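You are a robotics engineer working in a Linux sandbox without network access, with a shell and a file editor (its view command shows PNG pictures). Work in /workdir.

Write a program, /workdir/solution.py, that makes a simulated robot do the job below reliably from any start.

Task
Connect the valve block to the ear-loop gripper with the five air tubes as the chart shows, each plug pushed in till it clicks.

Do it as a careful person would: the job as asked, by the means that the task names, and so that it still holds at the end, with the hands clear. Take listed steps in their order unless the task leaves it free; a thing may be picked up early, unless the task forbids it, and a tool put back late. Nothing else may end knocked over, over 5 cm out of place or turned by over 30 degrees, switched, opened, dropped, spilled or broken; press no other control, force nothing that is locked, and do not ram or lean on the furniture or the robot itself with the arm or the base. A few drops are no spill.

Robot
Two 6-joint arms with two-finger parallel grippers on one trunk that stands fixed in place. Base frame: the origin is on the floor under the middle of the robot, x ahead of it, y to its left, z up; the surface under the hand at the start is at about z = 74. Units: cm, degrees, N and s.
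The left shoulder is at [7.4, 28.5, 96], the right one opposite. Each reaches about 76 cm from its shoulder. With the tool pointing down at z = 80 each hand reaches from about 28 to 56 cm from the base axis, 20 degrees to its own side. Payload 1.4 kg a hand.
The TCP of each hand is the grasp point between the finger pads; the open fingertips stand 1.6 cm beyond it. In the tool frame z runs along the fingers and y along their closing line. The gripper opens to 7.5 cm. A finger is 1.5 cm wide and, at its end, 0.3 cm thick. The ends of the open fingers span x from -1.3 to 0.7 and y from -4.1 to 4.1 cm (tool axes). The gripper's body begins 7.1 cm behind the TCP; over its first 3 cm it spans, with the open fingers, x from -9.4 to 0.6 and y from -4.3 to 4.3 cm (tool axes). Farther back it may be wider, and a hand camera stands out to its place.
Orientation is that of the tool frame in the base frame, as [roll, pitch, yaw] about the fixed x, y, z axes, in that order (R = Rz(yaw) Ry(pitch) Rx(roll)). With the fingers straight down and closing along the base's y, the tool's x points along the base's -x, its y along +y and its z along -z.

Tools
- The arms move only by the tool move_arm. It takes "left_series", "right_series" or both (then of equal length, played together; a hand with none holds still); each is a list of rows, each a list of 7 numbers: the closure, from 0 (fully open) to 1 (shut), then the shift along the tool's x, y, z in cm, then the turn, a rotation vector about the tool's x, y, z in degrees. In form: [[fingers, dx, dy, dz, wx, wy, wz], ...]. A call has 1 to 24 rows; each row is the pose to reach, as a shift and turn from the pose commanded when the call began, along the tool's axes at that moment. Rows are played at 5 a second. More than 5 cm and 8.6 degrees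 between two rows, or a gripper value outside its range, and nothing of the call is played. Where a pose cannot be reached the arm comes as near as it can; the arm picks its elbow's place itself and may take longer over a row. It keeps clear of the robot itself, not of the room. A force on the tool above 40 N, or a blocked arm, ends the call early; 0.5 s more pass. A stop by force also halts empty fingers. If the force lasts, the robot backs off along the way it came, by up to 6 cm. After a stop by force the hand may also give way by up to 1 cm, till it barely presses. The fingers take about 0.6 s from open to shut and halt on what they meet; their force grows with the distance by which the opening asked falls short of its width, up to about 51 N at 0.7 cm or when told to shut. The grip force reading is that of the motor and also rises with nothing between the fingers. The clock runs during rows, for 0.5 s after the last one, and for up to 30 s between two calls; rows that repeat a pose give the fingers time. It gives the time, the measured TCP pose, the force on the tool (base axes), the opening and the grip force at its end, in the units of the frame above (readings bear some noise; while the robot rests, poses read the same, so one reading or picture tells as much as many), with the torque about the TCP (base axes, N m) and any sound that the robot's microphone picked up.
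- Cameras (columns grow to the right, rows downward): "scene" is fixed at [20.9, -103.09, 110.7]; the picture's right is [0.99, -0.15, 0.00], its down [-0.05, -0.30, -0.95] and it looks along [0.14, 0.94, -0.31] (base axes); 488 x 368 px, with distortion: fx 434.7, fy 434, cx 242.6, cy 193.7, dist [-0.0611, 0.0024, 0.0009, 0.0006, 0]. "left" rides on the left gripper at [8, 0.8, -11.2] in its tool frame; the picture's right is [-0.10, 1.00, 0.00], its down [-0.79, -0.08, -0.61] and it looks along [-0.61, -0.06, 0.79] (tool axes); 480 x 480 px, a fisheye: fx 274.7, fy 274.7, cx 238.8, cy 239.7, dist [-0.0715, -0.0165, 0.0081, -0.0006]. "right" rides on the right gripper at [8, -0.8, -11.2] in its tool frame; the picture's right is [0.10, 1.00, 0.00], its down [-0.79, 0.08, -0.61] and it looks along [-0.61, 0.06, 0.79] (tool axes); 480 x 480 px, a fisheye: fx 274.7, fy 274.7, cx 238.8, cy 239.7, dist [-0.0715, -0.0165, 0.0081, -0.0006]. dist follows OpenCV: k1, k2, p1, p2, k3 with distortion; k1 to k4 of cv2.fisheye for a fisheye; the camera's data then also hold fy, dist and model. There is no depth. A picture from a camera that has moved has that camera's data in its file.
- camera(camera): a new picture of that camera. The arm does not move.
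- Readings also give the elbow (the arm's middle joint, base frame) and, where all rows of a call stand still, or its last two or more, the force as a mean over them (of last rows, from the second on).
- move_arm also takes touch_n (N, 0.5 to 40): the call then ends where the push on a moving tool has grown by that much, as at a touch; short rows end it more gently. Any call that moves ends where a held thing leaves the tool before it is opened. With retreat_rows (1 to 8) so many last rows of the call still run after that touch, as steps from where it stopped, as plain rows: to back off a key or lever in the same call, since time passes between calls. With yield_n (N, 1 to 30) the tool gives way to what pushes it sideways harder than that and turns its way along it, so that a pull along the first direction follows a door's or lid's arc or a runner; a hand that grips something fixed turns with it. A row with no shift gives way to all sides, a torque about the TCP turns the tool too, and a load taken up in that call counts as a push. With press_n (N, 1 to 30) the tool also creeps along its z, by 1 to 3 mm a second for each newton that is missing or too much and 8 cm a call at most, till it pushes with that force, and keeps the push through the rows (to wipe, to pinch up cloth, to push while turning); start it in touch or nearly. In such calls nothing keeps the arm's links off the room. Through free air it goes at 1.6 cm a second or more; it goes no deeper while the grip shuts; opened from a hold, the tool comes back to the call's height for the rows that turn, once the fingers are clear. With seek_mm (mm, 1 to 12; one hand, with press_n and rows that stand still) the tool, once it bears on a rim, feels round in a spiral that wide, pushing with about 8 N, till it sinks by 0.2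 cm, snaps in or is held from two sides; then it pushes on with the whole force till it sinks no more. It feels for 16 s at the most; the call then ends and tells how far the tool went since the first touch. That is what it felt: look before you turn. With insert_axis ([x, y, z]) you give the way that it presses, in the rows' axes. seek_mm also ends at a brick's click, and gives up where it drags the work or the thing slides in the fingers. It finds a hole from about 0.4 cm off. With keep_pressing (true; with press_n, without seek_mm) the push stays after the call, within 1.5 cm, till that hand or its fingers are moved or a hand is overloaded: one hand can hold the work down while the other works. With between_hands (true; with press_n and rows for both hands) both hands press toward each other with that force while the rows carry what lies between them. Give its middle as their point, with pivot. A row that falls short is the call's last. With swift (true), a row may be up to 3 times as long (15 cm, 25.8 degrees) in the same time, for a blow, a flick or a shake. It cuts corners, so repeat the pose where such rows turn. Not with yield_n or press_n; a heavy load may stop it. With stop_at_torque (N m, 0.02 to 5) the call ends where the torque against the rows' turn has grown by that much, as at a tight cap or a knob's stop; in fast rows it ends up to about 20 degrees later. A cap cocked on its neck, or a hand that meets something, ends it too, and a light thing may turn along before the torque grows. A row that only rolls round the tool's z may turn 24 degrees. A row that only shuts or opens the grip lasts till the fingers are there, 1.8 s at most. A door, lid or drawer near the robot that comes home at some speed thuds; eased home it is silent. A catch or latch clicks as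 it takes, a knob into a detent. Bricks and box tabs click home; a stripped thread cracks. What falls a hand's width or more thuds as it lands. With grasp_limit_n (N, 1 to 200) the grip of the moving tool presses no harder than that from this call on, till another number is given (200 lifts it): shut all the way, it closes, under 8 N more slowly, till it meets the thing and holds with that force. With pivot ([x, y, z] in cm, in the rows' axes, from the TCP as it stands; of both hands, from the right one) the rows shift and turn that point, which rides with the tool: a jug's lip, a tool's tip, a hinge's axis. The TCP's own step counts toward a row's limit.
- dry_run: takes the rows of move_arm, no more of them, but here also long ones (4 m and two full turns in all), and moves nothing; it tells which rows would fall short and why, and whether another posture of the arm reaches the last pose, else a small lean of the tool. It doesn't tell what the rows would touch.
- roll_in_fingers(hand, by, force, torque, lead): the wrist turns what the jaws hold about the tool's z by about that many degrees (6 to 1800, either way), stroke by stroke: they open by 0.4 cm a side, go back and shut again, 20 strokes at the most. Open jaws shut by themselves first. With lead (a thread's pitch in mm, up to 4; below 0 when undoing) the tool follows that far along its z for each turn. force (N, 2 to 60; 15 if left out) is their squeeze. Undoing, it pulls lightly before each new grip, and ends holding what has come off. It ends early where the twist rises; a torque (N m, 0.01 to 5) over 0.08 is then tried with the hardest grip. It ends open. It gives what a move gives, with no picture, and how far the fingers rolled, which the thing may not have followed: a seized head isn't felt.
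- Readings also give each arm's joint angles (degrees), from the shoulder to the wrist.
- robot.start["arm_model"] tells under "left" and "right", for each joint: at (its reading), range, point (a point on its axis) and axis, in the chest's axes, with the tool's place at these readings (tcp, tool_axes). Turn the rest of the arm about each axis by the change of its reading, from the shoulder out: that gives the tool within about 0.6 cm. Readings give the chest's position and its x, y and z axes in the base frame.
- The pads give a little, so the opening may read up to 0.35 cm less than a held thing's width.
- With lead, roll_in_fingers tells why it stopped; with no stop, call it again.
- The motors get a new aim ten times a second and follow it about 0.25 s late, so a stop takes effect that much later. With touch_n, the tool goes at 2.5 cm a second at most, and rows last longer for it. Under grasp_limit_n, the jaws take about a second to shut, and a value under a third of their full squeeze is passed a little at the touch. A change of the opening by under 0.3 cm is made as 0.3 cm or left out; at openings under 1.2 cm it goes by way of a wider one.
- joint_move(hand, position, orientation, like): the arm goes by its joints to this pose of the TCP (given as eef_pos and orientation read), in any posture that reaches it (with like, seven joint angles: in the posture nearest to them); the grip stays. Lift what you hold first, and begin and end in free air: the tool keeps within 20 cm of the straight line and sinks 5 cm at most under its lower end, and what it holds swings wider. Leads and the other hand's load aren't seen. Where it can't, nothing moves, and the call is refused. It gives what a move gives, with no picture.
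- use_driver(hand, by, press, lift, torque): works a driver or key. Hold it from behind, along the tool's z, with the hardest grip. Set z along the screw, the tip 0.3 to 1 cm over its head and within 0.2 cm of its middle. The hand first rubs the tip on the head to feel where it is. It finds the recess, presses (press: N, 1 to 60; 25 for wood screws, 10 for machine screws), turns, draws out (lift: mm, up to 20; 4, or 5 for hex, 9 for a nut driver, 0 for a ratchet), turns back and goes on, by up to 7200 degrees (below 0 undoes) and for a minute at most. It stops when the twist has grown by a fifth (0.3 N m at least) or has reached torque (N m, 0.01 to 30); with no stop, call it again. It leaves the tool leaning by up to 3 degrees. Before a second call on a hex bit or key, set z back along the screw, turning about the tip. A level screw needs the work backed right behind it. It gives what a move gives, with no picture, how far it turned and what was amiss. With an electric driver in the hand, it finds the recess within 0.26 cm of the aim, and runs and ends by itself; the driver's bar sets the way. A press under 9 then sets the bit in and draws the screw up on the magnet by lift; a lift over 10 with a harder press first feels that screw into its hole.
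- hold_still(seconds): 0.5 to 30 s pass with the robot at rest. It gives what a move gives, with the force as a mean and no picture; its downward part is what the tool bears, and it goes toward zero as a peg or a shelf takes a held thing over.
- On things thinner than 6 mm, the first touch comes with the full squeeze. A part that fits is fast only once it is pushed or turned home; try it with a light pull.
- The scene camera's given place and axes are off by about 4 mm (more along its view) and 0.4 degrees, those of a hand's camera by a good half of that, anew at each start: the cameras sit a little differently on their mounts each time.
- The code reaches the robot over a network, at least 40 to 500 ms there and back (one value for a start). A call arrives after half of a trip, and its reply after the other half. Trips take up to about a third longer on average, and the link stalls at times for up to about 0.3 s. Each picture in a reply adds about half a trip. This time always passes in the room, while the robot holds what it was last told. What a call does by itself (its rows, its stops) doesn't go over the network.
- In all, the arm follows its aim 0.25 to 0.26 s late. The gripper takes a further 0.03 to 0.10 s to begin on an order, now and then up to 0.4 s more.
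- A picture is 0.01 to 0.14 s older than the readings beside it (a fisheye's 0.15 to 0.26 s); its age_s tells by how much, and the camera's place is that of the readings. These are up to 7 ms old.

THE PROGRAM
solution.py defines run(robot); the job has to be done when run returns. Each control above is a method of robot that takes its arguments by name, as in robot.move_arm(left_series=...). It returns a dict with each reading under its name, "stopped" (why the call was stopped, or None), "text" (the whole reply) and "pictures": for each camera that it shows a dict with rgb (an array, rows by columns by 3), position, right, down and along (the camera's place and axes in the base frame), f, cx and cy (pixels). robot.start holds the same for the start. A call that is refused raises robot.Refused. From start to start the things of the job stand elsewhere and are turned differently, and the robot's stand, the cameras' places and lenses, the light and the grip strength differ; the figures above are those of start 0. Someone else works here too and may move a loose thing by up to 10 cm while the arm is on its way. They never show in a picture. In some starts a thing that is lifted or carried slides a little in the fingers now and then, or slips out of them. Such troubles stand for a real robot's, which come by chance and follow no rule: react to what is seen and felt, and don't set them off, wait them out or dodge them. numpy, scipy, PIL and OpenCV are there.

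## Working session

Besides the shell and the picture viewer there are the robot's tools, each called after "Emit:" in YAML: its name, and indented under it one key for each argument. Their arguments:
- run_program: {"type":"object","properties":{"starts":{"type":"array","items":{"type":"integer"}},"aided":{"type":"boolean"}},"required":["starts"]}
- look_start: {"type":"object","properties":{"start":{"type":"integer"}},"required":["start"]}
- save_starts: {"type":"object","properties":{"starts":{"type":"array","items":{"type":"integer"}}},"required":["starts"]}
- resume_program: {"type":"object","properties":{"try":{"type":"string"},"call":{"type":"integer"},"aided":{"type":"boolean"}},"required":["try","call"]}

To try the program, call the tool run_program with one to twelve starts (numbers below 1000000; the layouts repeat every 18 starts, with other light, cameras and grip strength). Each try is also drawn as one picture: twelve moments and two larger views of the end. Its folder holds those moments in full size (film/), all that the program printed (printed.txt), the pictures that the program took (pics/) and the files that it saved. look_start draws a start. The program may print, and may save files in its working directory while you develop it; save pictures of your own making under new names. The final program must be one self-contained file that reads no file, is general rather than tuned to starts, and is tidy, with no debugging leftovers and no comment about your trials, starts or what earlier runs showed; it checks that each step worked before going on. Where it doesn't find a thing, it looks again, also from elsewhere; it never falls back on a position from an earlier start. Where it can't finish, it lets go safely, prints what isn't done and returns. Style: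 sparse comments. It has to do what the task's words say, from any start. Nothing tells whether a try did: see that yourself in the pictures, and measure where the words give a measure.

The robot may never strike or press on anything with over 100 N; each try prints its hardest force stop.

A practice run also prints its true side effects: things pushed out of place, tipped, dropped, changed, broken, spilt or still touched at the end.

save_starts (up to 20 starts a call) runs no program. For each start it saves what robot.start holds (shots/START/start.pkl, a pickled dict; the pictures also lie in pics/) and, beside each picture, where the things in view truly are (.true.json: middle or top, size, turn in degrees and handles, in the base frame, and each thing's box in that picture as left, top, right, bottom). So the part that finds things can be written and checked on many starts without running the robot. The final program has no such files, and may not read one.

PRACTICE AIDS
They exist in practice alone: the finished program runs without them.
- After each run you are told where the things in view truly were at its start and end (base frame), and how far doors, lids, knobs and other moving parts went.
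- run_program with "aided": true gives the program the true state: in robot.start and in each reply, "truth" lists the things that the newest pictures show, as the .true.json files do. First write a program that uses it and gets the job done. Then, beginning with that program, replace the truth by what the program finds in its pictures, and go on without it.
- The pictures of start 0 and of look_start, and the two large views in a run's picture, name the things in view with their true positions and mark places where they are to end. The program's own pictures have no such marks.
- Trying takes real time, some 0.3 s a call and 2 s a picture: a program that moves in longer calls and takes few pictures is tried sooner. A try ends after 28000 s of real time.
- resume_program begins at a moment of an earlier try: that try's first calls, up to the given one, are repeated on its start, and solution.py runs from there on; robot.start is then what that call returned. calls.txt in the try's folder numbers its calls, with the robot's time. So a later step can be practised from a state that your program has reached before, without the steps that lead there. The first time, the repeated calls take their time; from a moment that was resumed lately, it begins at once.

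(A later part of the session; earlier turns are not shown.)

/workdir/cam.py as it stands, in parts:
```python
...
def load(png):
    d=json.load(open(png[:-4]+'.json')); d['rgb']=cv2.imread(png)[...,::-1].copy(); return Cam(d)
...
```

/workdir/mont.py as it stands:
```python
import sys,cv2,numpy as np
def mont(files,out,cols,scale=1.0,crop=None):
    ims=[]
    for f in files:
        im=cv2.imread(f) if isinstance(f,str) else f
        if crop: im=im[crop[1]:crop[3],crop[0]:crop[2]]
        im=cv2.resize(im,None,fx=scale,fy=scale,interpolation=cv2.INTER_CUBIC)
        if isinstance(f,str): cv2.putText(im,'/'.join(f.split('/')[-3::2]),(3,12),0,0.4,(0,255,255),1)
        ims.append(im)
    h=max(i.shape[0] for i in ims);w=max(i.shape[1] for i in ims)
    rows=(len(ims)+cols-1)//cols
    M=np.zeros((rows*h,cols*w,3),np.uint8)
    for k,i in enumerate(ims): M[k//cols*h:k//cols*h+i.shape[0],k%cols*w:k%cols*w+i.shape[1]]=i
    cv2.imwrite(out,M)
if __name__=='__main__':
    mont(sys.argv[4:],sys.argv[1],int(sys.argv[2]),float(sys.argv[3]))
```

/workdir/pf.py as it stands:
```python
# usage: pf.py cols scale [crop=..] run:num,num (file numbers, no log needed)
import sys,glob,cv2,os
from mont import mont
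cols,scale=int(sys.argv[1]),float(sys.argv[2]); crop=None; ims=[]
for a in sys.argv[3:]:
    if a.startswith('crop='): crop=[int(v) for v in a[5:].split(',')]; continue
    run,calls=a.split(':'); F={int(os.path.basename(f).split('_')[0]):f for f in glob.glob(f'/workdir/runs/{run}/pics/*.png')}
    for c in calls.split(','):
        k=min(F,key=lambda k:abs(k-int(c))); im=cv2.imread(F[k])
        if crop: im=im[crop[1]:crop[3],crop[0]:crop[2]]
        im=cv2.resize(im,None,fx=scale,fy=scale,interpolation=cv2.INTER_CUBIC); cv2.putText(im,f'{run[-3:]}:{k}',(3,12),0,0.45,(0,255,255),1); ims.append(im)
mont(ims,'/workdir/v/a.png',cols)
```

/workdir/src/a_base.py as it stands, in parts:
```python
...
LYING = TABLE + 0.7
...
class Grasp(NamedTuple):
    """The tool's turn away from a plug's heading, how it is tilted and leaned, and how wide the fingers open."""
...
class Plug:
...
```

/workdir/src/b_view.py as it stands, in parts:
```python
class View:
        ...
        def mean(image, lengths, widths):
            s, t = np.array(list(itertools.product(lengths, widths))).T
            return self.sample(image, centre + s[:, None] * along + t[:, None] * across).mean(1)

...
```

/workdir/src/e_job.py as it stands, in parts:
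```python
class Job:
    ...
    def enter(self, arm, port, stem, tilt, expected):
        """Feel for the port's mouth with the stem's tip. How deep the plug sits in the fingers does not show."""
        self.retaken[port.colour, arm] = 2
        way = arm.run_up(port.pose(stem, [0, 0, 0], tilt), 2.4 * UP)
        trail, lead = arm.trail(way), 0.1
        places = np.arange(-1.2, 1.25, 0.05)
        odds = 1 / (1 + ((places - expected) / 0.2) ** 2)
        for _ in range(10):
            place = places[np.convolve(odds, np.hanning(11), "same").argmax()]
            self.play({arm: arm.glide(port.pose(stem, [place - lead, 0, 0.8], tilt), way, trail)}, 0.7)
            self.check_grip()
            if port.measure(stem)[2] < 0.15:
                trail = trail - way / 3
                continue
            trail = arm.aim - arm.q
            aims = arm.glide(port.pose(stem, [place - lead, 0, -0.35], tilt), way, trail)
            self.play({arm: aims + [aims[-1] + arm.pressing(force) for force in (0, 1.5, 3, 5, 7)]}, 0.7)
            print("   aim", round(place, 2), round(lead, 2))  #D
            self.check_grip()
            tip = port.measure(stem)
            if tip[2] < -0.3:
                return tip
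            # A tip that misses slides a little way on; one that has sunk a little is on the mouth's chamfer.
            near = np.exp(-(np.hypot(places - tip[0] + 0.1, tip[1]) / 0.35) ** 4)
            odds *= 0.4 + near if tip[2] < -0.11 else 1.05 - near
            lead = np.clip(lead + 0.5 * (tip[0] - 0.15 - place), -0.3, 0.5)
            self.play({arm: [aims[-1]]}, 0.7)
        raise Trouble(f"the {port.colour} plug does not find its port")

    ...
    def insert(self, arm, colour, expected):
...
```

```bash
cd /workdir && sed -n 130,460p src/e_job.py
```

```text
        for arm in self.arms:
            views[arm].append(arm.look())
            arm.calibrate_mount(views[arm])
            arm.calibrate_joints()
            view = arm.look()
            arm.calibrate_place(view)
            self.edge = max(self.edge, view.brink() + arm.shift[0] + 1.3)
            print("edge", self.edge)  #D

    # ---- finding the plugs

    def missing(self):
        return [(colour, arm) for arm in self.arms for colour in arm.block.order()
                if (colour, arm.side) not in self.seated]

    def find(self, colour, arm):
        """Survey the table for the end of this tube that goes to this arm's block, from several places if need be."""
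        self.views, seen, outer = [], [], None
        ends = sum(c == colour for c, _ in self.missing())
        for place in ((0, 0, 0, 0), (7, -7, -4, 22), (-4, 9, -2, 0), (7, 8, -4, 22), (-5, -8, -2, 0)):
            goals = {a: self.perch(a, *place) for a in self.arms}
            goals = {a: pose for a, pose in goals.items()
                     if np.linalg.norm(a.tool().p - pose.p) > 2 and a.reach(pose) is not None}
            if goals:
                self.travel(goals)
            for a in self.arms:
                self.views.append(a.look())
                seen += self.views[-1].plugs([37, a.tool().p[1]], (23, 34), self.boxes(0.5))
            seen = [plug for plug in seen if plug.p[0] > self.edge - 1.8 and self.distance(plug.p) > 0]
            seen = distinct(seen, lambda plug: np.linalg.norm(plug.p - plug.view.camera.p) / 100 - plug.score)
            self.loose = [plug for plug in seen if plug.score > 0.6]
            DBG.survey(self.loose)  #D
            same = [plug for plug in seen if plug.colour == colour][:ends]
            outer = max(same, key=lambda plug: plug.p[1] * arm.sign, default=None)
            outwards = outer and level(outer.heading)[1] * arm.sign > 0.7
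            if len(same) < ends and not outwards:
                outer = None
            if outer and outer.score > 0.6 and (outwards or min(plug.score for plug in same) > 0.6):
                break
        return outer

    def refind(self, arm, plug):
        view = arm.look()
        near = view.plugs(plug.p, (13, 13), self.boxes(0.2), [plug.colour])
        for other in near:
            if np.linalg.norm(other.p - plug.p) < 2 and level(other.heading) @ level(plug.heading) < -0.85 \
                    and other.score < plug.score - 0.15:
                other.heading += 180
        DBG.plug(arm, plug, near)  #D
        return min(near, key=lambda other: np.linalg.norm(other.p - plug.p) - 10 * other.score, default=None)

    # ---- picking

    @staticmethod
    def grasp_pose(plug, grasp):
        """The tool's pose with the fingertips down on the table beside the plug."""
        R = tool_turn(plug.heading + grasp.swing, grasp.tilt, grasp.lean)
        R = R @ turn([0, DBG.pick_tilt * (grasp.tilt == TILT), 0])  #D
        tips = box_points([-1.0, -NARROW / 2 - 0.2, 1.6], [0.7, NARROW / 2 + 0.2, 1.6]) @ R.T
        p = plug.p - R @ plug.held_at(grasp)
        if isinstance(plug, Stretch) or not grasp.suits_port:
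            p = p + R[:, 2] * (TABLE - p[2] - tips[:, 2].min()) / R[2, 2]
        return Pose(p, R)

    @staticmethod
    def hover(pose):
        return pose.moved(1.5 * UP - 5 * pose.R[:, 2])

    def feasible(self, arm, plug, grasp, margin=1.0):
        pose = self.grasp_pose(plug, grasp)
        poses = (pose, self.hover(pose))
        return all(self.clearance(p, max(grasp.opening, WIDE)) > 0.6 * margin for p in poses) and \
            all(arm.reach(p, 4 * margin) is not None for p in poses)

    def plugs_under_hand(self, place, grasp):
        """A price for other plugs under the fingers. These push aside what they graze; the rest they hit or clamp."""
        price = 0
        for other in self.loose:
            s, t, _ = (other.p - place.p) @ turn(UP * (place.heading + grasp.swing))
            overlap = grasp.opening / 2 + 1.25 + 0.2 * abs(s) - abs(t)
            if overlap > 0 and -3.2 - max(grasp.tilt, 0) / 9 < s < 2.6 and other is not place:
                squarely = overlap > 0.75 and s > -4.5 or abs(t) < grasp.opening / 2 + 0.3
                price += 2 + 3 * grasp.suits_port if squarely else 0.4 * (s < 1.5)
        return price

    def tubes_in_the_way(self, plug):
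        """Points of the plug's own tube, and of the others by colour. Closer looks overrule the survey."""
        seen = [other.view.tubes_round(other, self.boxes(0.2)) for other in (*plug.earlier, plug)]
        foreign = []
        for tubes, colour in itertools.product(seen[len(seen) > 1:], COLOURS):
            points = tubes[colour]
            for other in (other for other in self.loose if other.colour == colour):
                points = points[np.linalg.norm(plug.p + points - other.p, axis=1) > 1.5]
            if colour != plug.colour:
                foreign.append((colour, points))
        return seen[0][plug.colour], foreign

    def choose(self, arm, plug, detour):
        """The cheapest way to take this plug; the detour is the price of laying it down on its way to the port."""
        own, foreign = self.tubes_in_the_way(plug)
        options = [(price, arm, grasp) for price, grasp in port_grasps()]
        options += [(price + detour + 1.5 * (carrier is not arm), carrier, grasp) for carrier in self.arms
                    for price, grasp in other_grasps(45, (0, 12, -12), (NARROW, TIGHT)) if not grasp.suits_port]

        def within(points, grasp, back, front, inner, outer):
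            s, t, _ = (points @ turn(UP * (plug.heading + grasp.swing))).T
            return points[(back < s) & (s < front) & (inner <= np.abs(t)) & (np.abs(t) < outer)]

        @cache
        def rate(grasp):
            half, back = grasp.opening / 2, -1.8 - max(grasp.tilt, 0) / 30
            between = [(colour, within(points, grasp, back, 1.8, 0, half + 0.5)) for colour, points in foreign]
            colour, hits = max(between, key=lambda tube: len(tube[1]))
            tube = (colour, plug.p + min(hits, key=np.linalg.norm)) if len(hits) > 25 else None
            # A finger that comes down on the plug's own tube tips the plug up.
            tipped = grasp.suits_port and len(within(own, grasp, -5, -2.6, half - 0.05, half + 2.5)) > 8
            pinched = bool(tube) * (2 + 3 * grasp.suits_port + len(hits) / 400)
            return self.plugs_under_hand(plug, grasp) + 1.2 * tipped + pinched, tube

        options.sort(key=lambda option: option[0] + rate(option[2]._replace(lean=0))[0])
        for _, carrier, grasp in options:
            if self.feasible(carrier, plug, grasp):
                print("   choose", carrier.side, tuple(round(float(v), 1) for v in grasp), round(_, 2), rate(grasp._replace(lean=0)), [round(rate(g)[0], 1) for _, g in port_grasps()[:9]])  #D
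                return carrier, grasp, rate(grasp._replace(lean=0))[1]
        return None

    def approach(self, arm, plug, detour):
        """Hover over the plug, following it where it was moved, till a closer look bears the choice of grasp out."""
        for _ in range(6):
            choice = self.choose(arm, plug, detour)
            if choice is None:
                return None
            carrier, pose = choice[0], self.hover(self.grasp_pose(plug, choice[1]))
            tool = carrier.tool()
            if plug.earlier and np.linalg.norm(tool.p - pose.p) < 4 and np.linalg.norm(turn_of(tool.R.T @ pose.R)) < 22:
                return choice
            carrier.open_to(NARROW)
            self.travel({carrier: pose})
            seen = self.refind(carrier, plug)
            if seen is None:
                raise Trouble(f"the {plug.colour} plug is not where it was")
            shift = seen.p - plug.p
            settled = np.linalg.norm(shift) < 2.5 and level(seen.heading) @ level(plug.heading) > 0.97
            plug.earlier = (*plug.earlier, replace(plug)) if settled else ()
            for other in self.loose:
                other.p = other.p + shift * settled
            plug.p, plug.heading, plug.score, plug.view = seen.p, seen.heading, seen.score, seen.view
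        raise Trouble(f"the {plug.colour} plug does not stay put")

    def straddle(self, arm, plug, grasp):
        """Lower the open fingers round the plug till they touch the table.

        Returns how far the hand stays above its aim, or None where it does not come to rest in the right place.
        """
        exact = grasp.suits_port and not isinstance(plug, Stretch)
        back = UP if exact else -self.grasp_pose(plug, grasp).R[:, 2]
        way = arm.run_up(self.grasp_pose(plug, grasp), 2.4 * back)
        trail, height, lead, touched, stalls = arm.trail(way), 1.5, 0, False, 0
        axes = turn(UP * (plug.heading + 180 * round(grasp.swing / 180))).T[:2]
        for _ in range(7):
            pose = self.grasp_pose(plug, grasp).moved(height * back + lead * axes[0])
            try:
                self.play({arm: arm.glide(pose, way, trail)}, 0.7)
            except Stop:
                height, touched = height + 0.3, True
                continue
            shift = plug.shift_in(arm.look(), axes)
            if shift is None:
                return None
            plug.p = plug.p + shift @ axes
            error = self.grasp_pose(plug, grasp).p - arm.tool().p
            along, across = axes @ error
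            gap = arm.tool().p[2] - pose.p[2]
            print("   glide", round(height, 2), shift, round(float(DBG.front), 2), "err", axes @ error, "gap", gap.round(2), DBG.truth(plug.colour, plug.p))  #D
            if height > 1:
                trail = arm.aim - arm.q
                if np.linalg.norm(error + height * back) < 1.2:
                    height = arm.touch
            elif gap < 0.09 and height > -1.3 and not touched:
                height -= 0.25
            elif (-0.25 < along < 0.4 if exact else abs(along) < 0.7) and abs(across) < 0.5 \
                    and gap < (0.72 if exact else 1):
                arm.touch = min(height + 0.15 * (gap > 0.3), -0.3)
                return gap
            else:
                # The hand may press down on the tube and so drive the plug ahead of it.
                lead = shift[0] if 0.4 < shift[0] < 1.2 else 0
                stalls += gap > 1 and max(abs(along), abs(across)) < 0.4
                if stalls == 2:
                    break
        return None

    def pick(self, arm, plug, grasp):
        """Returns how far the plug's axis is likely to lie short of its usual depth in the fingers."""
        arm.open_to(grasp.opening)
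        gap = self.straddle(arm, plug, grasp)
        pose = self.grasp_pose(plug, grasp)
        if gap is not None:
            self.holding = arm, plug, grasp
            self.grip(arm, 0)
            print("   width", arm.width, arm.tool().p - pose.p, tuple(grasp)[:3], round(grasp.opening, 1))  #D
        self.go(arm, pose.moved(1.5 * UP), self.hover(pose))
        if gap is None:
            raise Trouble(f"the fingers do not get round the {plug.colour} plug")
        self.check_grip()
        return 0.32 - 0.65 * gap - 0.6 * (arm.width - 1.46)

    def check_grip(self):
        arm, plug, _ = self.holding
        if not 1.05 < arm.width < 1.8:
            raise Trouble(f"the grip on the {plug.colour} plug reads {arm.width} cm")

    # ---- shifting tubes

    def stretches(self, colour, near):
        """Free stretches of this tube in the survey's pictures, the nearest first."""
        found = [spot for view in self.views
                 for spot in view.stretches(colour, [37, view.tool.p[1]], (23, 30), self.boxes(0.5))]
        return sorted(found, key=lambda spot: np.linalg.norm(spot.p - near))

    def drag(self, moves):
        """Pinch a tube at the first of these stretches that a hand gets at, and move it by the shift given with it."""
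        for spot, shift in [move for move in moves if self.may_drag(*move)][:50]:
            ends = (spot, replace(spot, p=spot.p + shift))
            arms = sorted((arm for arm in self.arms if abs(arm.points[0, 1] - spot.p[1]) < 42),
                          key=lambda arm: abs(arm.points[0, 1] - spot.p[1]))
            for arm, (_, grasp) in itertools.product(arms, other_grasps(60, [0], [NARROW])):
                if all(not self.plugs_under_hand(end, grasp) and self.feasible(arm, end, grasp) for end in ends):
                    print("   drag", spot.colour, spot.p[:2], round(spot.heading), shift[:2], arm.side, tuple(grasp)[:3])  #D
                    self.missed.append(spot.p)
                    self.pinch(arm, spot, grasp, shift)
                    self.missed.pop()
                    return True
        return False

    def may_drag(self, spot, shift):
        """Not where that failed before, next to a plug, towards the edge or away from where the tube is plugged in."""
        goal = spot.p + shift
        ports = [arm.block.pose.at(arm.block.port_of(spot.colour)) for arm in self.arms
                 if (spot.colour, arm.side) in self.seated]
        return (goal[0] > min(self.edge + 4, spot.p[0])
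                and all(np.linalg.norm(spot.p - p) > 3 for p in self.missed)
                and all(np.linalg.norm(spot.p - plug.p) > 4 for plug in self.loose)
                and all(np.linalg.norm(goal - p) < 3 + 1.125 * np.linalg.norm(spot.p - p) for p in ports))

    def pinch(self, arm, spot, grasp, shift):
        arm.open_to(grasp.opening)
        self.travel({arm: self.hover(self.grasp_pose(spot, grasp))})
        near = arm.look().stretches(spot.colour, spot.p, (4, 4), self.boxes(0.2))
        if near:
            seen = min(near, key=lambda other: np.linalg.norm(other.p - spot.p))
            across = level(seen.heading + 90)
            spot.p = spot.p + across * ((seen.p - spot.p) @ across)
        if self.straddle(arm, spot, grasp) is None:
            raise Trouble(f"the fingers do not get round the {spot.colour} tube")
        pose = self.grasp_pose(spot, grasp)
        try:
            self.grip(arm, 0)
            print("   pinched", len(near), arm.width, arm.tool().p - pose.p)  #D
            if not 0.05 < arm.width < 0.6:
                raise Trouble(f"the fingers missed the {spot.colour} tube")
            for step in np.linspace(0, shift, int(np.linalg.norm(shift) / 3.2) + 2)[1:]:
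                self.go(arm, pose.moved(1.8 * UP + step - unit(shift)), pose.moved(1.8 * UP + step))
                if np.linalg.norm(arm.tool().p - pose.p - 1.8 * UP - step) > 1.8:
                    raise Trouble(f"the {spot.colour} tube is taut")
            self.go(arm, pose.moved(0.6 * UP + shift))
        finally:
            self.grip(arm, NARROW)
        self.go(arm, self.hover(pose.moved(shift)))

    def make_room(self, plug, colour, place):
        """Move the tube that is in the way away from the plug, or else the plug's own tube away from it."""
        self.tidied[plug.colour] += 1
        moves = []
        for tube, sense, near in ((colour, 1, place), (plug.colour, -1, plug.p)):
            for spot in self.stretches(tube, near):
                across, distance = level(spot.heading + 90), np.linalg.norm(spot.p - near)
                shift = across * np.copysign(4 + 0.2 * distance, sense * (place - plug.p) @ across)
                moves.append((distance + 5 * ((sense < 0) == self.tidied[plug.colour] % 2), spot, shift))
        return self.drag([move[1:] for move in sorted(moves, key=lambda move: move[0]) if move[0] < 22])

    def rake(self, plug, way):
        """Slide a plug out from beside a block or the stand, with the shut fingertips trailing behind it."""
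        options = []
        turns = [(180, TILT, 0), *itertools.product((90, 270), (0, TILT), (20, -20, 28, -28))]
        for arm, (heading, tilt, lean), behind in itertools.product(self.arms, turns, (1.0, 0.7, 0.4)):
            R = tool_turn(heading, tilt, lean)
            pose = Pose(plug.p - behind * unit(way) - R @ [-1.0 if tilt else -0.15, 0, 1.6], R)
            back = 2.4 * (UP if lean else -R[:, 2])
            poses = (pose, pose.moved(back), self.hover(pose), pose.moved(way))
            gap = min(self.clearance(p, 0) for p in poses)
            if R[:, 2] @ way < 0 and gap > -0.4 and all(arm.reach(p, 4) is not None for p in poses):
                merit = min(gap, 1.5) + 3 * min(gap, 0.3) + 2 * behind - abs(arm.points[0, 1] - plug.p[1]) / 20
                options.append((merit, arm, pose, back))
        if not options or any(np.linalg.norm(plug.p - p) < 1.5 for p in self.missed):
            return False
        _, arm, pose, back = max(options, key=lambda option: option[0])
        self.missed.append(plug.p)
        arm.open_to(NARROW)
        self.travel({arm: self.hover(pose)})
        seen = self.refind(arm, plug) or plug
        print("   rake", arm.side, plug.p, seen.p, pose.p, round(pose.yaw), pose.R[:, 2], way, arm.touch, self.clearance(pose, 0))  #D
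        if np.linalg.norm(seen.p - plug.p) < 2.5:
            pose = pose.moved(seen.p - plug.p + UP * arm.touch)
            run_up = arm.run_up(pose, back)
            arm.open_to(0)
            self.play({arm: arm.glide(pose.moved(back), run_up, arm.trail(run_up))}, 0.7)
            self.play({arm: arm.glide(pose, run_up, arm.aim - arm.q)}, 0.7)
            print("   down", arm.tool().p - pose.p, arm.look() and DBG.truth(plug.colour, plug.p))  #D
            self.play({arm: arm.lead([arm.need(pose.moved(way))])}, 0.3)
            print("   raked", arm.tool().p - pose.p, arm.look() and DBG.truth(plug.colour, plug.p))  #D
            self.go(arm, self.hover(pose.moved(way)))
        return True

    def pull_out(self, colour, arm, plug, within=np.inf):
        """Get a plug that is hidden or hard to get at towards the middle of the table, directly or by its tube."""
        middle = (self.edge + 5 + arm.block.pose.p[0] - FRONT) / 2
        near = plug.p if plug else np.array([middle, arm.block.pose.p[1] + 12 * arm.sign, TABLE])
        if abs(near[0] - middle) > 5 and self.rake(plug, np.array([np.copysign(5, middle - near[0]), 0, 0])):
            return True
        moves = []
        for spot in self.stretches(colour, near):
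            ahead = np.copysign(np.clip(1.5 * abs(middle - spot.p[0]), 5, 9), middle - (plug or spot).p[0])
            moves.append((spot, np.array([ahead, 0 if plug else 5 * arm.sign, 0])))
        return self.drag([move for move in moves if np.linalg.norm(move[0].p - near) < within])

    @staticmethod
    def overhung(colour, arm, points):
        """Whether these points lie where the tubes that go into the block before this one come to hang."""
        x, y, _ = (arm.block.pose.local(points) - arm.block.port_of(colour)).T
        return (colour != arm.block.order()[0]) & (x.T > -FRONT - 13) & (y.T * arm.sign < -PITCH / 2)
```

```bash
cd /workdir && python3 - <<'E'
import json,glob,os
# list right-hand pictures with camera height and place between 400 and 1050 s
F=sorted(glob.glob('runs/034_start309/pics/*_right.json'),key=lambda f:int(os.path.basename(f).split('_')[0]))
print(json.load(open(F[5])).keys())
for f in F:
    j=json.load(open(f)); k=int(os.path.basename(f).split('_')[0])
    if k>320: print(k,[round(v) for v in j['position']],end=' | ')
E
```

```text
dict_keys(['position', 'right', 'down', 'along', 'f', 'cx', 'cy', 'fy', 'dist', 'model', 'age_s'])
331 [26, -35, 110] | 333 [33, -22, 95] | 335 [32, -24, 91] | 337 [32, -24, 90] | 340 [33, -22, 95] | 352 [26, -35, 110] | 354 [34, -35, 95] | 356 [34, -36, 90] | 358 [34, -37, 89] | 360 [34, -37, 89] | 372 [26, -35, 110] | 374 [37, -32, 95] | 376 [37, -35, 91] | 378 [36, -35, 89] | 381 [37, -32, 95] | 383 [38, -27, 86] | 386 [40, -27, 82] | 388 [40, -27, 81] | 391 [40, -27, 82] | 393 [40, -27, 81] | 396 [40, -27, 82] | 398 [40, -27, 81] | 401 [40, -27, 82] | 404 [40, -27, 81] | 407 [40, -27, 82] | 409 [40, -27, 81] | 412 [40, -27, 82] | 414 [40, -27, 81] | 417 [40, -27, 82] | 419 [40, -27, 81] | 422 [40, -27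, 82] | 425 [40, -27, 81] | 428 [40, -26, 82] | 430 [40, -27, 81] | 433 [40, -27, 82] | 435 [40, -27, 81] | 448 [26, -35, 110] | 450 [32, -35, 95] | 452 [32, -35, 90] | 454 [32, -36, 89] | 466 [26, -35, 110] | 468 [36, -31, 95] | 470 [37, -34, 91] | 472 [37, -34, 89] | 474 [38, -33, 89] | 477 [36, -31, 95] | 479 [39, -27, 87] | 481 [40, -27, 82] | 483 [40, -27, 81] | 487 [40, -27, 82] | 489 [40, -27, 81] | 492 [40, -27, 82] | 494 [40, -27, 81] | 497 [40, -27, 82] | 499 [40, -27, 81] | 502 [40, -27, 82] | 504 [40, -27, 81] | 507 [40, -27, 82] | 510 [40, -27, 81] | 513 [40, -27, 82] | 515 [40, -27, 81] | 518 [40, -27, 82] | 520 [40, -27, 81] | 523 [40, -27, 82] | 525 [40, -27, 81] | 528 [40, -27, 82] | 530 [40, -27, 81] | 543 [26, -35, 110] | 545 [33, -35, 95] | 547 [33, -36, 90] | 549 [34, -36, 89] | 560 [26, -35, 110] | 563 [36, -31, 95] | 565 [38, -33, 91] | 567 [38, -33, 89] | 569 [38, -33, 89] | 572 [37, -31, 95] | 574 [39, -27, 87] | 576 [40, -27, 82] | 578 [40, -27, 81] | 581 [40, -27, 82] | 583 [40, -27, 81] | 586 [40, -27, 82] | 588 [40, -27, 81] | 592 [40, -27, 82] | 594 [40, -27, 81] | 597 [40, -27, 82] | 599 [40, -27, 81] | 602 [40, -27, 82] | 604 [40, -27, 81] | 607 [40, -27, 82] | 609 [40, -27, 81] | 612 [40, -27, 82] | 614 [40, -27, 81] | 617 [40, -27, 82] | 620 [40, -27, 81] | 623 [40, -27, 82] | 625 [40, -27, 81] | 637 [26, -35, 110] | 639 [33, -34, 95] | 641 [33, -35, 90] | 643 [34, -36, 89] | 655 [26, -35, 110] | 657 [36, -31, 95] | 659 [38, -34, 91] | 661 [38, -33, 89] | 663 [38, -33, 89] | 666 [37, -31, 95] | 668 [39, -27, 86] | 670 [40, -27, 82] | 672 [40, -27, 81] | 675 [40, -27, 82] | 677 [40, -27, 81] | 680 [40, -27, 82] | 683 [40, -27, 81] | 686 [40, -27, 82] | 688 [40, -27, 81] | 691 [40, -27, 82] | 693 [40, -27, 81] | 696 [40, -27, 82] | 698 [40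, -27, 81] | 701 [40, -27, 82] | 703 [40, -27, 81] | 706 [40, -27, 82] | 708 [40, -27, 81] | 711 [40, -27, 82] | 713 [40, -27, 81] | 717 [40, -27, 82] | 719 [40, -27, 81] | 731 [26, -35, 110] | 733 [33, -34, 95] | 735 [33, -35, 90] | 737 [33, -36, 89] | 748 [26, -35, 110] | 751 [36, -31, 95] | 753 [38, -34, 91] | 755 [38, -33, 89] | 758 [37, -30, 95] | 760 [39, -27, 86] | 762 [40, -27, 82] | 764 [40, -27, 81] | 767 [40, -27, 82] | 769 [40, -27, 81] | 773 [41, -27, 81] | 777 [40, -27, 79] | 781 [41, -27, 83] | 784 [41, -27, 88] | 787 [41, -27, 87] | 789 [41, -27, 87] | 793 [41, -27, 86] | 796 [36, -27, 94] | 801 [26, -35, 110] | 803 [43, -35, 95] | 805 [44, -38, 91] | 807 [43, -38, 89] | 810 [44, -35, 95] | 812 [39, -31, 86] | 814 [40, -31, 82] | 816 [40, -31, 81] | 820 [40, -31, 80] | 823 [34, -31, 88] | 830 [34, -23, 89] | 832 [34, -19, 90] | 834 [34, -27, 90] | 839 [26, -35, 110] | 
```

```bash
cd /workdir && python3 pf.py 5 1.3 crop=90,60,390,340 034_start309:374,376,378,381,388,468,470,472,477,483,563,565,569,572,578,657,659,663,666,672,751,753,755,758,769
```

```text
(no output)
```

View /workdir/v/a.png

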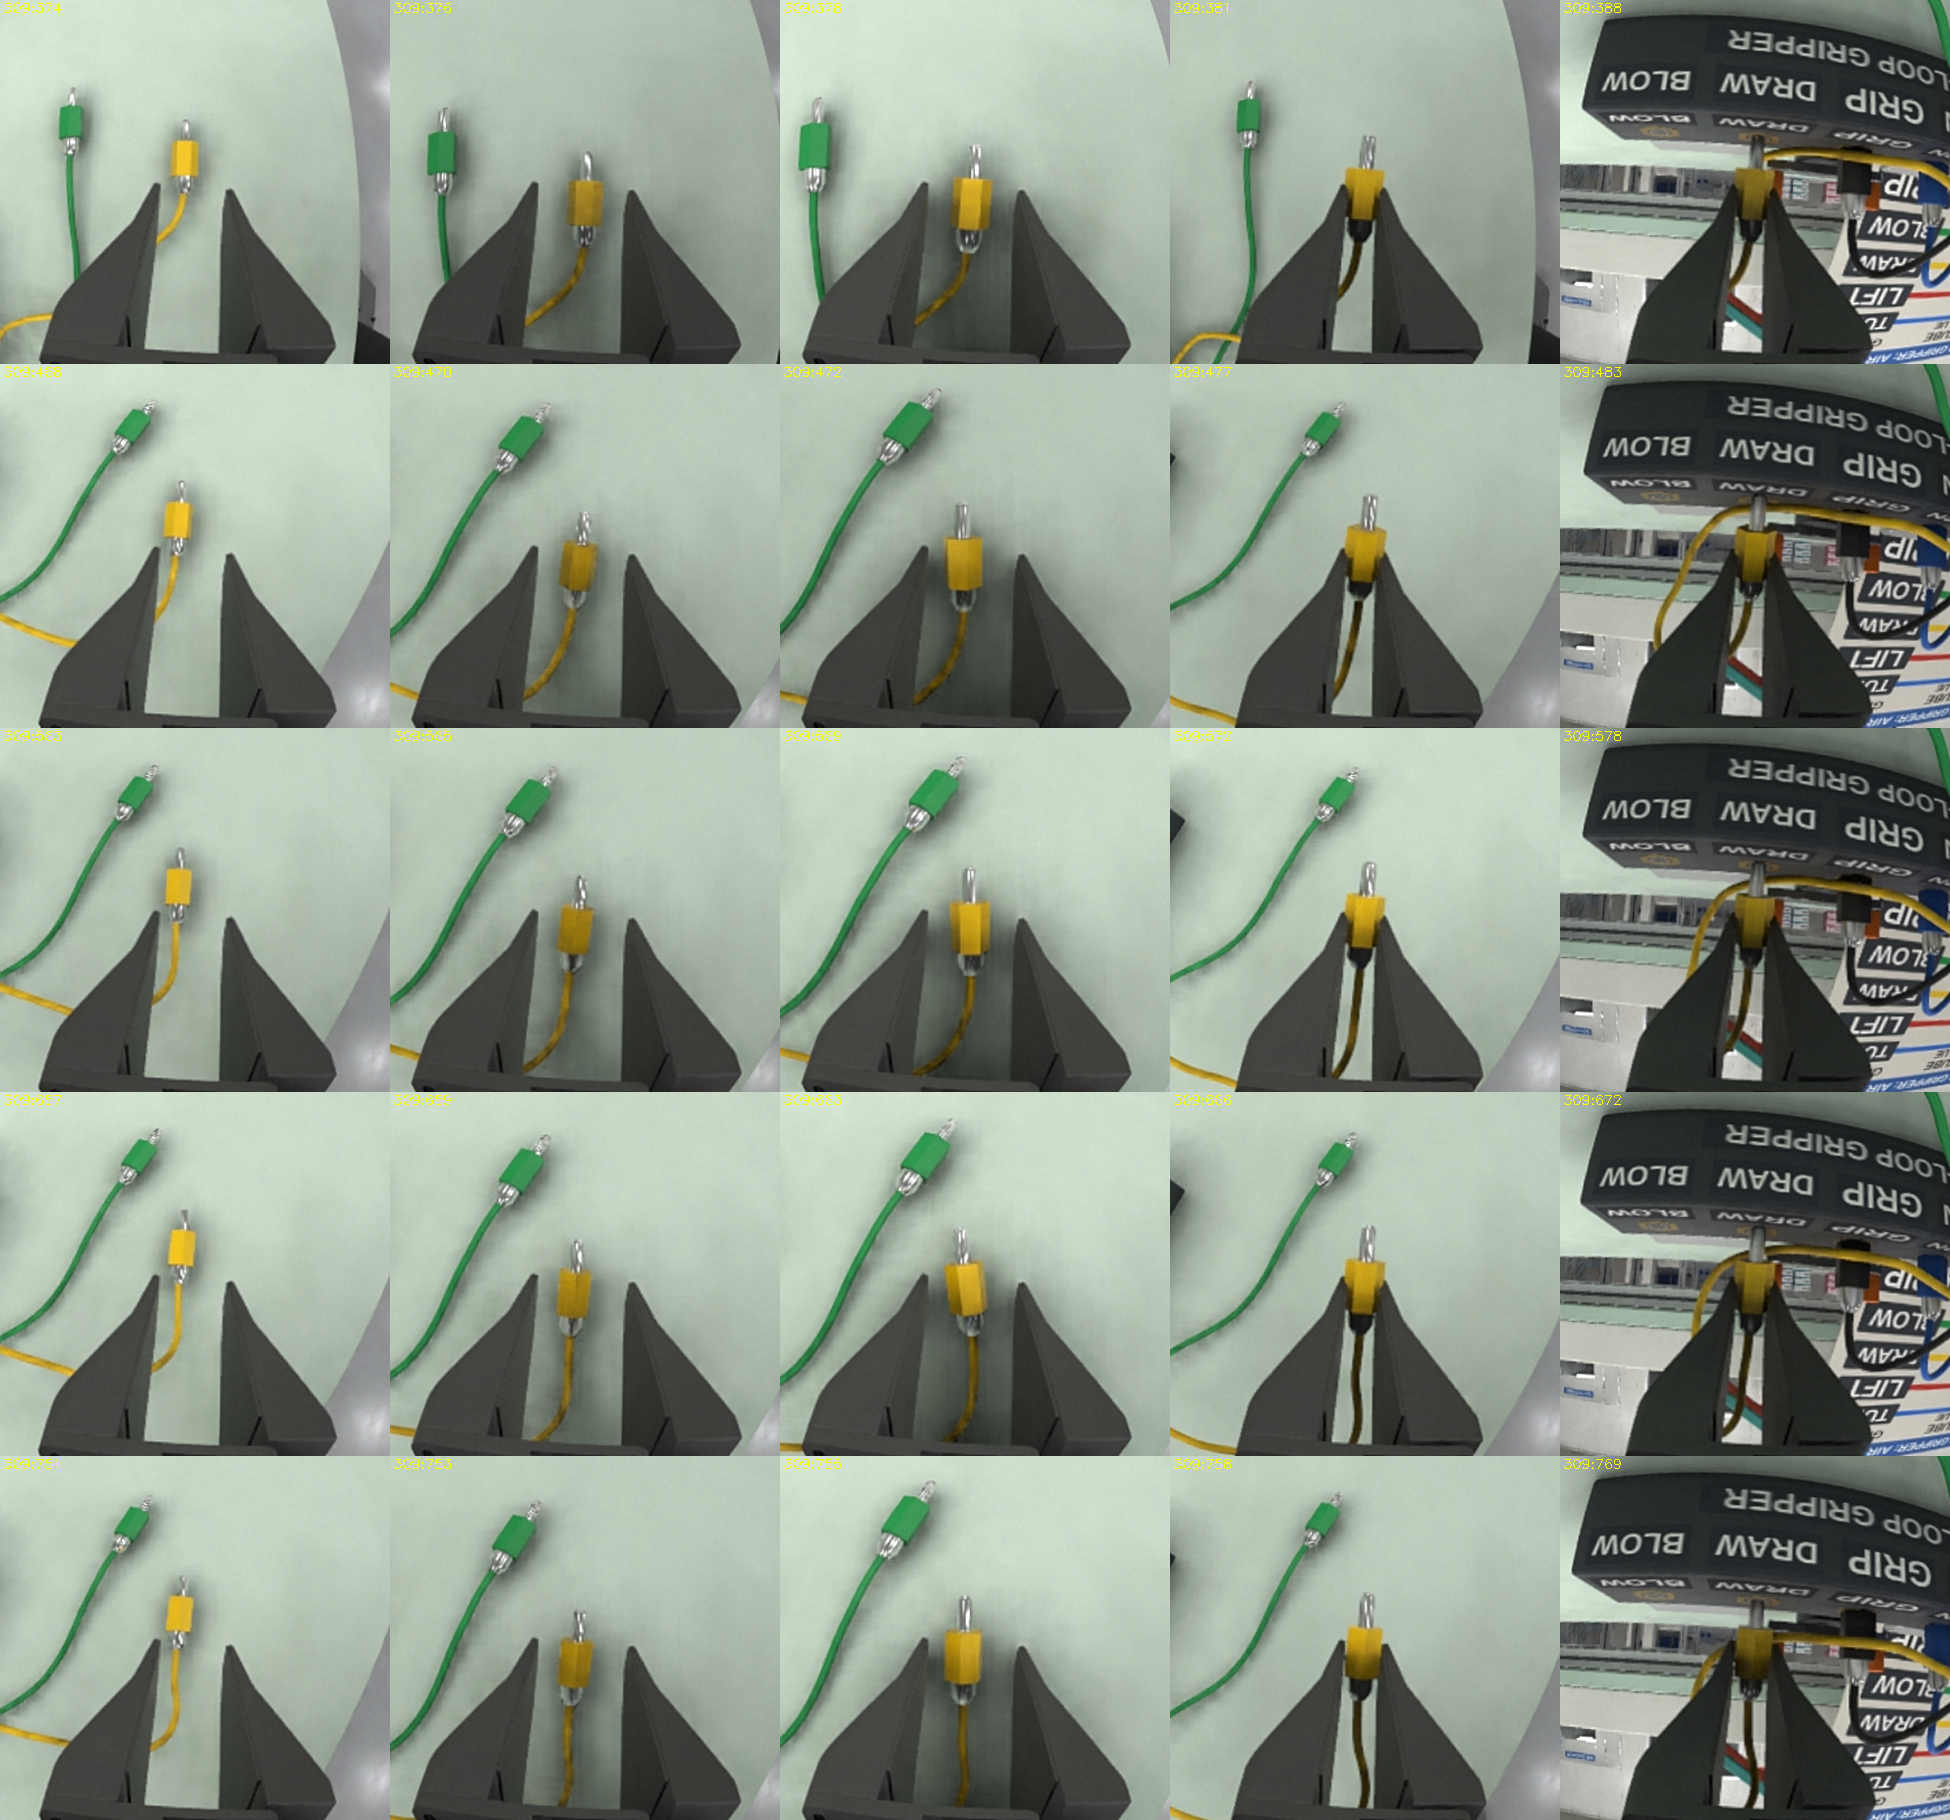

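```bash
cd /workdir && sed -n 460,556p src/e_job.py
```

```text
        return (colour != arm.block.order()[0]) & (x.T > -FRONT - 13) & (y.T * arm.sign < -PITCH / 2)

    def to_move_first(self, colour, arm, target):
        """A plug that might slide off the table or get covered, or that crowds the target; and the arm it is for."""
        awkward = target and (self.failures[colour] or (colour, arm) in self.laid)
        for plug in self.loose:
            owners = [a for c, a in self.missing() if c == plug.colour]
            owner = max(owners, key=lambda a: level(plug.heading)[1] * a.sign, default=None)
            if owner and self.staged[plug.colour, owner] < 2:
                order = owner.block.order()
                waits = owner is arm and order.index(plug.colour) > order.index(colour)
                if plug.p[0] < self.edge + 0.8 or waits and self.overhung(plug.colour, owner, plug.p):
                    return plug, owner
                if awkward and plug.colour != colour and self.crowds(plug, target):
                    self.failures[colour] = 0
                    return plug, owner
        return None

    @staticmethod
    def crowds(plug, target):
        s, t, _ = (plug.p - target.p) @ turn(UP * target.heading)
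        return -3 < s < 3.5 and abs(t) < 2.8

    def stage(self, plug, arm):
        self.staged[plug.colour, arm] += 1
        print("== stage", plug.colour, arm.side, plug.p[:2], plug.heading)  #D
        choice = self.approach(arm, plug, 0)
        if choice:
            self.pick(choice[0], plug, choice[1])
            self.lay_down(arm)
        elif self.pull_out(plug.colour, arm, plug, 16):
            self.staged[plug.colour, arm] -= 0.5

    # ---- laying down

    def free_spot(self, arm, plug, carrier, grasp):
        """A bare place nearby from which this arm can take the plug to its port."""
        step = 0.25
        grid = plane(np.array([34., -10., TABLE + 0.3]), [1, 0, 0], [0, 1, 0], 22, 52, step)
        bare, nearest = np.zeros(grid.shape[:2], np.uint8), np.full(grid.shape[:2], np.inf)
        for view in self.views:
            distance = np.linalg.norm(grid - view.camera.p, axis=2)
            use = (view.sample(view.table_part(self.boxes()), grid) > 0.9) & (distance < nearest)
            bare[use], nearest[use] = view.sample(view.tints[-1], grid)[use] < 0.8, distance[use]
        room = cv2.distanceTransform(bare * (grid[..., 0] > self.edge), cv2.DIST_L2, 5) * step
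        room = cv2.erode(room, np.ones((1, 17), np.uint8))
        # A plug that had to be laid down before goes farther out, which pulls its tube straight.
        inwards = (plug.p[1] - grid[..., 1]) * arm.sign + 7 * ((plug.colour, arm) in self.laid)
        cost = np.linalg.norm(grid - plug.p, axis=2) + 1.5 * np.maximum(0, inwards)
        cost += 12 * np.maximum(0, 3.5 - room) + 100 * (room < 2) + 20 * self.overhung(plug.colour, arm, grid)
        for other in (other for other in self.loose if other is not plug):
            cost += 8 * np.all(np.abs(grid - other.p) < [4.5, 8, 2], axis=2)
            if np.linalg.norm(other.p - plug.p) < 7:
                # Away from a neighbour, not across it: their tubes may be twisted together.
                aside = level(plug.heading + 90) * np.sign((other.p - plug.p) @ level(plug.heading + 90))
                cost += 8 * ((grid - plug.p) @ aside > -2)
        for other in self.arms:
            if (plug.colour, other.side) in self.seated:
                port = other.block.pose.at(other.block.port_of(plug.colour))
                cost += 10 * np.maximum(0, np.linalg.norm(grid - port, axis=2) - 44)
        for limit, outwards in self.leashes[plug.colour]:
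            cost += 10 * np.maximum(0, (grid - limit) @ outwards + 3)
        places, cost = grid[::6, ::6].reshape(-1, 3), cost[::6, ::6].ravel()
        # A bent tube turns its plug back to where it pointed, so that heading should be in reach there too.
        for headings, count in (([plug.heading], 60), ([], 300)):
            for k in np.argsort(cost)[:count]:
                spot, *sprung = (Plug(plug.colour, np.r_[places[k, :2], LYING], heading, 1, None)
                                 for heading in [90 * arm.sign] + headings)
                if self.feasible(arm, spot, Grasp(), 2.5) and self.feasible(carrier, spot, grasp) \
                        and all(any(self.feasible(arm, other, Grasp(swing), 1.5) for swing in (0, 9, -9, 17, -17))
                                for other in sprung):
                    return spot
        return None

    def lay_down(self, arm):
        """Lay the held plug on a free spot, for this arm to take, or else back where it was."""
        carrier, plug, grasp = self.holding
        straight = grasp._replace(swing=180 * round(grasp.swing / 180))
        for tries_left in (2, 1, 0):
            spot = tries_left and self.free_spot(arm, plug, carrier, straight)
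            pose = self.grasp_pose(spot, straight) if spot else self.grasp_pose(plug, grasp)
            print("   lay", pose.p, bool(spot))  #D
            try:
                self.travel({carrier: self.hover(pose)})
                break
            except Trouble:
                if not spot:
                    raise
                short = (self.hover(pose).p - carrier.tool().p) * [1, 1, 0]
                self.leashes[plug.colour].append((spot.p - short, unit(short)))
        self.play({carrier: carrier.lead([carrier.need(pose.moved(UP * h)) for h in (1.3, 0)])}, 0.5)
        self.release(carrier)
        self.laid.add((plug.colour, arm))
        self.go(carrier, pose.moved(1.5 * UP), self.hover(pose))

    # ---- plugging in
```

```bash
cd /workdir && cat > t45.py <<'E'
import numpy as np
rng=np.random.default_rng(0)
places=np.arange(-1.2,1.25,0.05)
def trial(rule,m,z0,cap,n=10):
    odds=1/(1+((places-0.15)/0.2)**2); lead=0.1; bias=rng.normal(0.2,0.08)
    for k in range(n):
        place=places[np.convolve(odds,np.hanning(11),'same').argmax()]
        x=place-lead+bias+rng.normal(0,0.09); y=rng.normal(0,0.06)
        d=np.hypot(x-m,y)
        if d<cap: return k+1
        z=min(z0,-0.3+(d-cap)*0.8)+rng.normal(0,0.012)
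        near=np.exp(-(np.hypot(places-x+0.1,y)/0.35)**4)
        odds=odds*rule(places,place,x,z,near)
        lead=np.clip(lead+0.5*(x-0.15-place),-0.3,0.5)
    return 15
rules={'now':lambda P,p,x,z,near:0.4+near if z<-0.11 else 1.05-near}
for a in (0.5,0.7,0.85):
  for w in (0.12,0.2):
    rules[f'hole tip {a} {w}']=lambda P,p,x,z,near,a=a,w=w:(0.4+near)*(1-a*np.exp(-((P-x+0.15)/w)**2)) if z<-0.11 else 1.05-near
for r in (0.25,0.32):
  for w in (0.15,0.22):
    for f in (0.25,0.4):
      rules[f'ring {r} {w} {f}']=lambda P,p,x,z,near,r=r,w=w,f=f:f+np.exp(-((np.abs(P-x+0.12)-r)/w)**2) if z<-0.11 else 1.05-near
cases={'straight':lambda:(0.3+np.clip(rng.standard_t(2)*0.16,-1,1),rng.normal(-0.04,0.05),0.22),
       'tilt10':lambda:(0.3+rng.normal(0.5,0.17),rng.normal(-0.08,0.04),0.15),
       'tilt20':lambda:(0.3+rng.normal(0.9,0.17),rng.normal(-0.17,0.04),0.1)}
for name,rule in rules.items():
    out=[]
    for c,f in cases.items():
        T=np.array([trial(rule,*f()) for _ in range(2500)]); out.append(f"{c}: {T.mean():.2f} fail {100*(T==15).mean():.1f}%")
    print(f"{name:22}",'  '.join(out))
E
python3 t45.py
```

```text
now                    straight: 2.21 fail 2.0%  tilt10: 6.09 fail 17.6%  tilt20: 14.55 fail 94.6%
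hole tip 0.5 0.12      straight: 1.93 fail 0.9%  tilt10: 5.47 fail 13.3%  tilt20: 14.53 fail 94.3%
hole tip 0.5 0.2       straight: 2.11 fail 1.5%  tilt10: 5.44 fail 12.8%  tilt20: 14.42 fail 93.1%
hole tip 0.7 0.12      straight: 1.94 fail 0.8%  tilt10: 5.20 fail 11.4%  tilt20: 14.52 fail 94.2%
hole tip 0.7 0.2       straight: 1.93 fail 0.7%  tilt10: 5.07 fail 10.3%  tilt20: 14.51 fail 93.8%
hole tip 0.85 0.12     straight: 1.89 fail 0.6%  tilt10: 5.02 fail 10.1%  tilt20: 14.40 fail 92.2%
hole tip 0.85 0.2      straight: 1.85 fail 0.6%  tilt10: 4.57 fail 6.4%  tilt20: 14.34 fail 91.6%
ring 0.25 0.15 0.25    straight: 1.87 fail 0.6%  tilt10: 5.65 fail 15.7%  tilt20: 14.48 fail 93.8%
ring 0.25 0.15 0.4     straight: 1.89 fail 0.6%  tilt10: 5.44 fail 13.9%  tilt20: 14.53 fail 94.2%
ring 0.25 0.22 0.25    straight: 1.93 fail 1.0%  tilt10: 5.75 fail 16.4%  tilt20: 14.57 fail 94.7%
ring 0.25 0.22 0.4     straight: 1.95 fail 1.1%  tilt10: 5.55 fail 14.5%  tilt20: 14.55 fail 94.4%
ring 0.32 0.15 0.25    straight: 1.76 fail 0.6%  tilt10: 5.25 fail 13.0%  tilt20: 14.57 fail 94.9%
ring 0.32 0.15 0.4     straight: 1.81 fail 0.6%  tilt10: 5.28 fail 12.2%  tilt20: 14.57 fail 94.9%
ring 0.32 0.22 0.25    straight: 1.82 fail 0.8%  tilt10: 5.32 fail 12.6%  tilt20: 14.48 fail 93.8%
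ring 0.32 0.22 0.4     straight: 1.84 fail 0.6%  tilt10: 5.29 fail 12.2%  tilt20: 14.52 fail 94.3%
```

```bash
cd /workdir && python3 - <<'E'
s=open('t45.py').read()
a=s.index('for a in (0.5'); b=s.index('cases=')
s=s[:a]+'''for a in (0.7,0.85,0.95):
  for w in (0.15,0.2,0.25):
    rules[f'hole aim {a} {w}']=lambda P,p,x,z,near,a=a,w=w:(0.4+near)*(1-a*np.exp(-((P-p)/w)**2)) if z<-0.11 else 1.05-near
    rules[f'hole tip {a} {w}']=lambda P,p,x,z,near,a=a,w=w:(0.4+near)*(1-a*np.exp(-((P-x+0.15)/w)**2)) if z<-0.11 else 1.05-near
'''+s[b:]
s=s.replace("'tilt20':","'back':lambda:(0.3+rng.normal(-0.45,0.17),rng.normal(-0.08,0.04),0.18),'tilt20':")
exec(s)
E
```

```text
now                    straight: 2.21 fail 2.0%  tilt10: 6.09 fail 17.6%  back: 5.83 fail 18.4%  tilt20: 14.56 fail 94.9%
hole aim 0.7 0.15      straight: 2.12 fail 1.0%  tilt10: 5.39 fail 11.2%  back: 5.22 fail 13.8%  tilt20: 14.46 fail 93.4%
hole tip 0.7 0.15      straight: 1.96 fail 1.2%  tilt10: 5.21 fail 11.6%  back: 5.11 fail 14.1%  tilt20: 14.47 fail 93.6%
hole aim 0.7 0.2       straight: 2.09 fail 0.9%  tilt10: 5.36 fail 11.5%  back: 5.24 fail 13.8%  tilt20: 14.41 fail 92.9%
hole tip 0.7 0.2       straight: 1.96 fail 1.1%  tilt10: 5.11 fail 10.0%  back: 5.18 fail 14.3%  tilt20: 14.44 fail 93.2%
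hole aim 0.7 0.25      straight: 2.16 fail 1.1%  tilt10: 5.33 fail 10.2%  back: 5.17 fail 14.0%  tilt20: 14.38 fail 92.2%
hole tip 0.7 0.25      straight: 1.98 fail 1.0%  tilt10: 4.84 fail 8.5%  back: 4.94 fail 12.8%  tilt20: 14.41 fail 92.7%
hole aim 0.85 0.15     straight: 2.10 fail 1.0%  tilt10: 5.21 fail 10.6%  back: 4.74 fail 11.3%  tilt20: 14.41 fail 92.6%
hole tip 0.85 0.15     straight: 1.88 fail 0.6%  tilt10: 4.81 fail 8.2%  back: 4.87 fail 12.6%  tilt20: 14.37 fail 92.2%
hole aim 0.85 0.2      straight: 2.06 fail 0.9%  tilt10: 5.04 fail 8.7%  back: 4.65 fail 10.8%  tilt20: 14.35 fail 91.8%
hole tip 0.85 0.2      straight: 1.82 fail 0.7%  tilt10: 4.57 fail 6.8%  back: 4.78 fail 13.0%  tilt20: 14.32 fail 91.5%
hole aim 0.85 0.25     straight: 2.03 fail 0.4%  tilt10: 5.02 fail 8.1%  back: 4.69 fail 11.2%  tilt20: 14.29 fail 91.0%
hole tip 0.85 0.25     straight: 1.94 fail 0.8%  tilt10: 4.47 fail 4.8%  back: 4.83 fail 12.6%  tilt20: 14.21 fail 90.0%
hole aim 0.95 0.15     straight: 2.07 fail 0.9%  tilt10: 4.90 fail 7.6%  back: 4.56 fail 10.6%  tilt20: 14.25 fail 90.7%
hole tip 0.95 0.15     straight: 1.89 fail 0.6%  tilt10: 4.58 fail 6.5%  back: 4.62 fail 11.2%  tilt20: 14.23 fail 90.0%
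hole aim 0.95 0.2      straight: 2.10 fail 0.8%  tilt10: 4.88 fail 6.4%  back: 4.37 fail 8.6%  tilt20: 14.22 fail 89.8%
hole tip 0.95 0.2      straight: 1.80 fail 0.4%  tilt10: 4.39 fail 4.6%  back: 4.68 fail 11.2%  tilt20: 14.14 fail 88.6%
hole aim 0.95 0.25     straight: 1.98 fail 0.2%  tilt10: 4.81 fail 6.2%  back: 4.24 fail 7.6%  tilt20: 13.92 fail 85.8%
hole tip 0.95 0.25     straight: 1.76 fail 0.4%  tilt10: 4.10 fail 2.5%  back: 4.43 fail 8.8%  tilt20: 13.79 fail 83.6%
```

```bash
cd /workdir && python3 - <<'E'
p='src/e_job.py'; s=open(p).read()
old='''            # A tip that misses slides a little way on; one that has sunk a little is on the mouth's chamfer.
            near = np.exp(-(np.hypot(places - tip[0] + 0.1, tip[1]) / 0.35) ** 4)
            odds *= 0.4 + near if tip[2] < -0.11 else 1.05 - near
'''
new='''            # A tip that misses slides a little way on; one that has sunk a little is on the chamfer, beside the mouth.
            near = np.exp(-(np.hypot(places - tip[0] + 0.1, tip[1]) / 0.35) ** 4)
            under = np.exp(-(np.hypot(places - tip[0] + 0.15, tip[1]) / 0.25) ** 2)
            odds *= (0.4 + near) * (1 - 0.95 * under) if tip[2] < -0.11 else 1.05 - near
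'''
assert old in s; s=s.replace(old,new)
open(p,'w').write(s)
E
cat > x_ent.py <<'E'
def body(job):
    arm = job.arms[1]
    arm.closure = 1.0
    arm.aim = arm.q + arm.sag
    job.holding = arm, Plug('red', np.array([29, -39.4, LYING]), 240, 1, None), Grasp()
    job.insert(arm, 'red', 0.2)
E
python3 res.py 035_start304 373 x_ent.py
```

```text
100008 6434
state of call 364
```

Emit:
resume_program:
  try: "035_start304"
  call: 373
  aided: true

```text
start 304: the program ran to its end; ended at 580 s after 41 calls; force stops 0; side effects: none; picture: runs/037_start304/film.png
truly, at the start (base frame, cm): blue air tube middle [23.6, -10.7, 74.4]; blue plug middle [24.3, 17.7, 74.7], turned 6.0 degrees; blue plug middle [20.7, -38.7, 74.7], turned 9.0 degrees; red air tube middle [31.5, -20.0, 74.3]; red plug middle [31.5, 8.8, 74.7], turned 0.0 degrees; red plug middle [31.5, -48.8, 74.7], turned 0.0 degrees; yellow air tube middle [24.0, -28.1, 74.3]; yellow plug middle [19.3, 0.1, 74.7], turned 3.0 degrees; yellow plug middle [29.3, -56.2, 74.7], turned 2.0 degrees; green air tube middle [38.2, -12.2, 74.3]; green plug middle [38.3, 16.6, 74.7], turned 0.0 degrees; green plug middle [38.2, -41.0, 74.7], turned 0.0 degrees; black air tube middle [26.5, -21.4, 74.4]; black plug middle [26.9, 7.3, 74.7], turned -1.0 degrees; black plug middle [25.3, -49.9, 74.7], turned 8.0 degrees; tube chart middle [65.6, -16.3, 87.3], turned -88.0 degrees
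truly, at the end (base frame, cm): blue air tube middle [35.6, -14.0, 77.9]; blue plug middle [44.5, 3.9, 78.7], turned 32.0 degrees; blue plug middle [22.3, -37.3, 74.8], turned 162.0 degrees; red air tube middle [40.5, -14.2, 79.9]; red plug middle [44.5, -0.3, 78.7], turned 29.0 degrees; red plug middle [44.5, -23.1, 78.7], turned -121.0 degrees; yellow air tube middle [34.1, -19.6, 78.0]; yellow plug middle [44.5, -4.5, 78.8], turned 14.0 degrees; yellow plug middle [26.8, -42.6, 74.8], turned -166.0 degrees; green air tube middle [42.1, -22.3, 78.9]; green plug middle [44.5, -8.7, 78.7], turned 29.0 degrees; green plug middle [38.0, -45.3, 74.7], turned 8.0 degrees; black air tube middle [40.7, -20.3, 80.3]; black plug middle [44.5, -12.9, 78.7], turned 30.0 degrees; black plug middle [19.0, -18.8, 74.8], turned -81.0 degrees; tube chart middle [65.6, -16.3, 87.3], turned -88.0 degrees
[414] SUM seated 6 t=579.4 real=951
```

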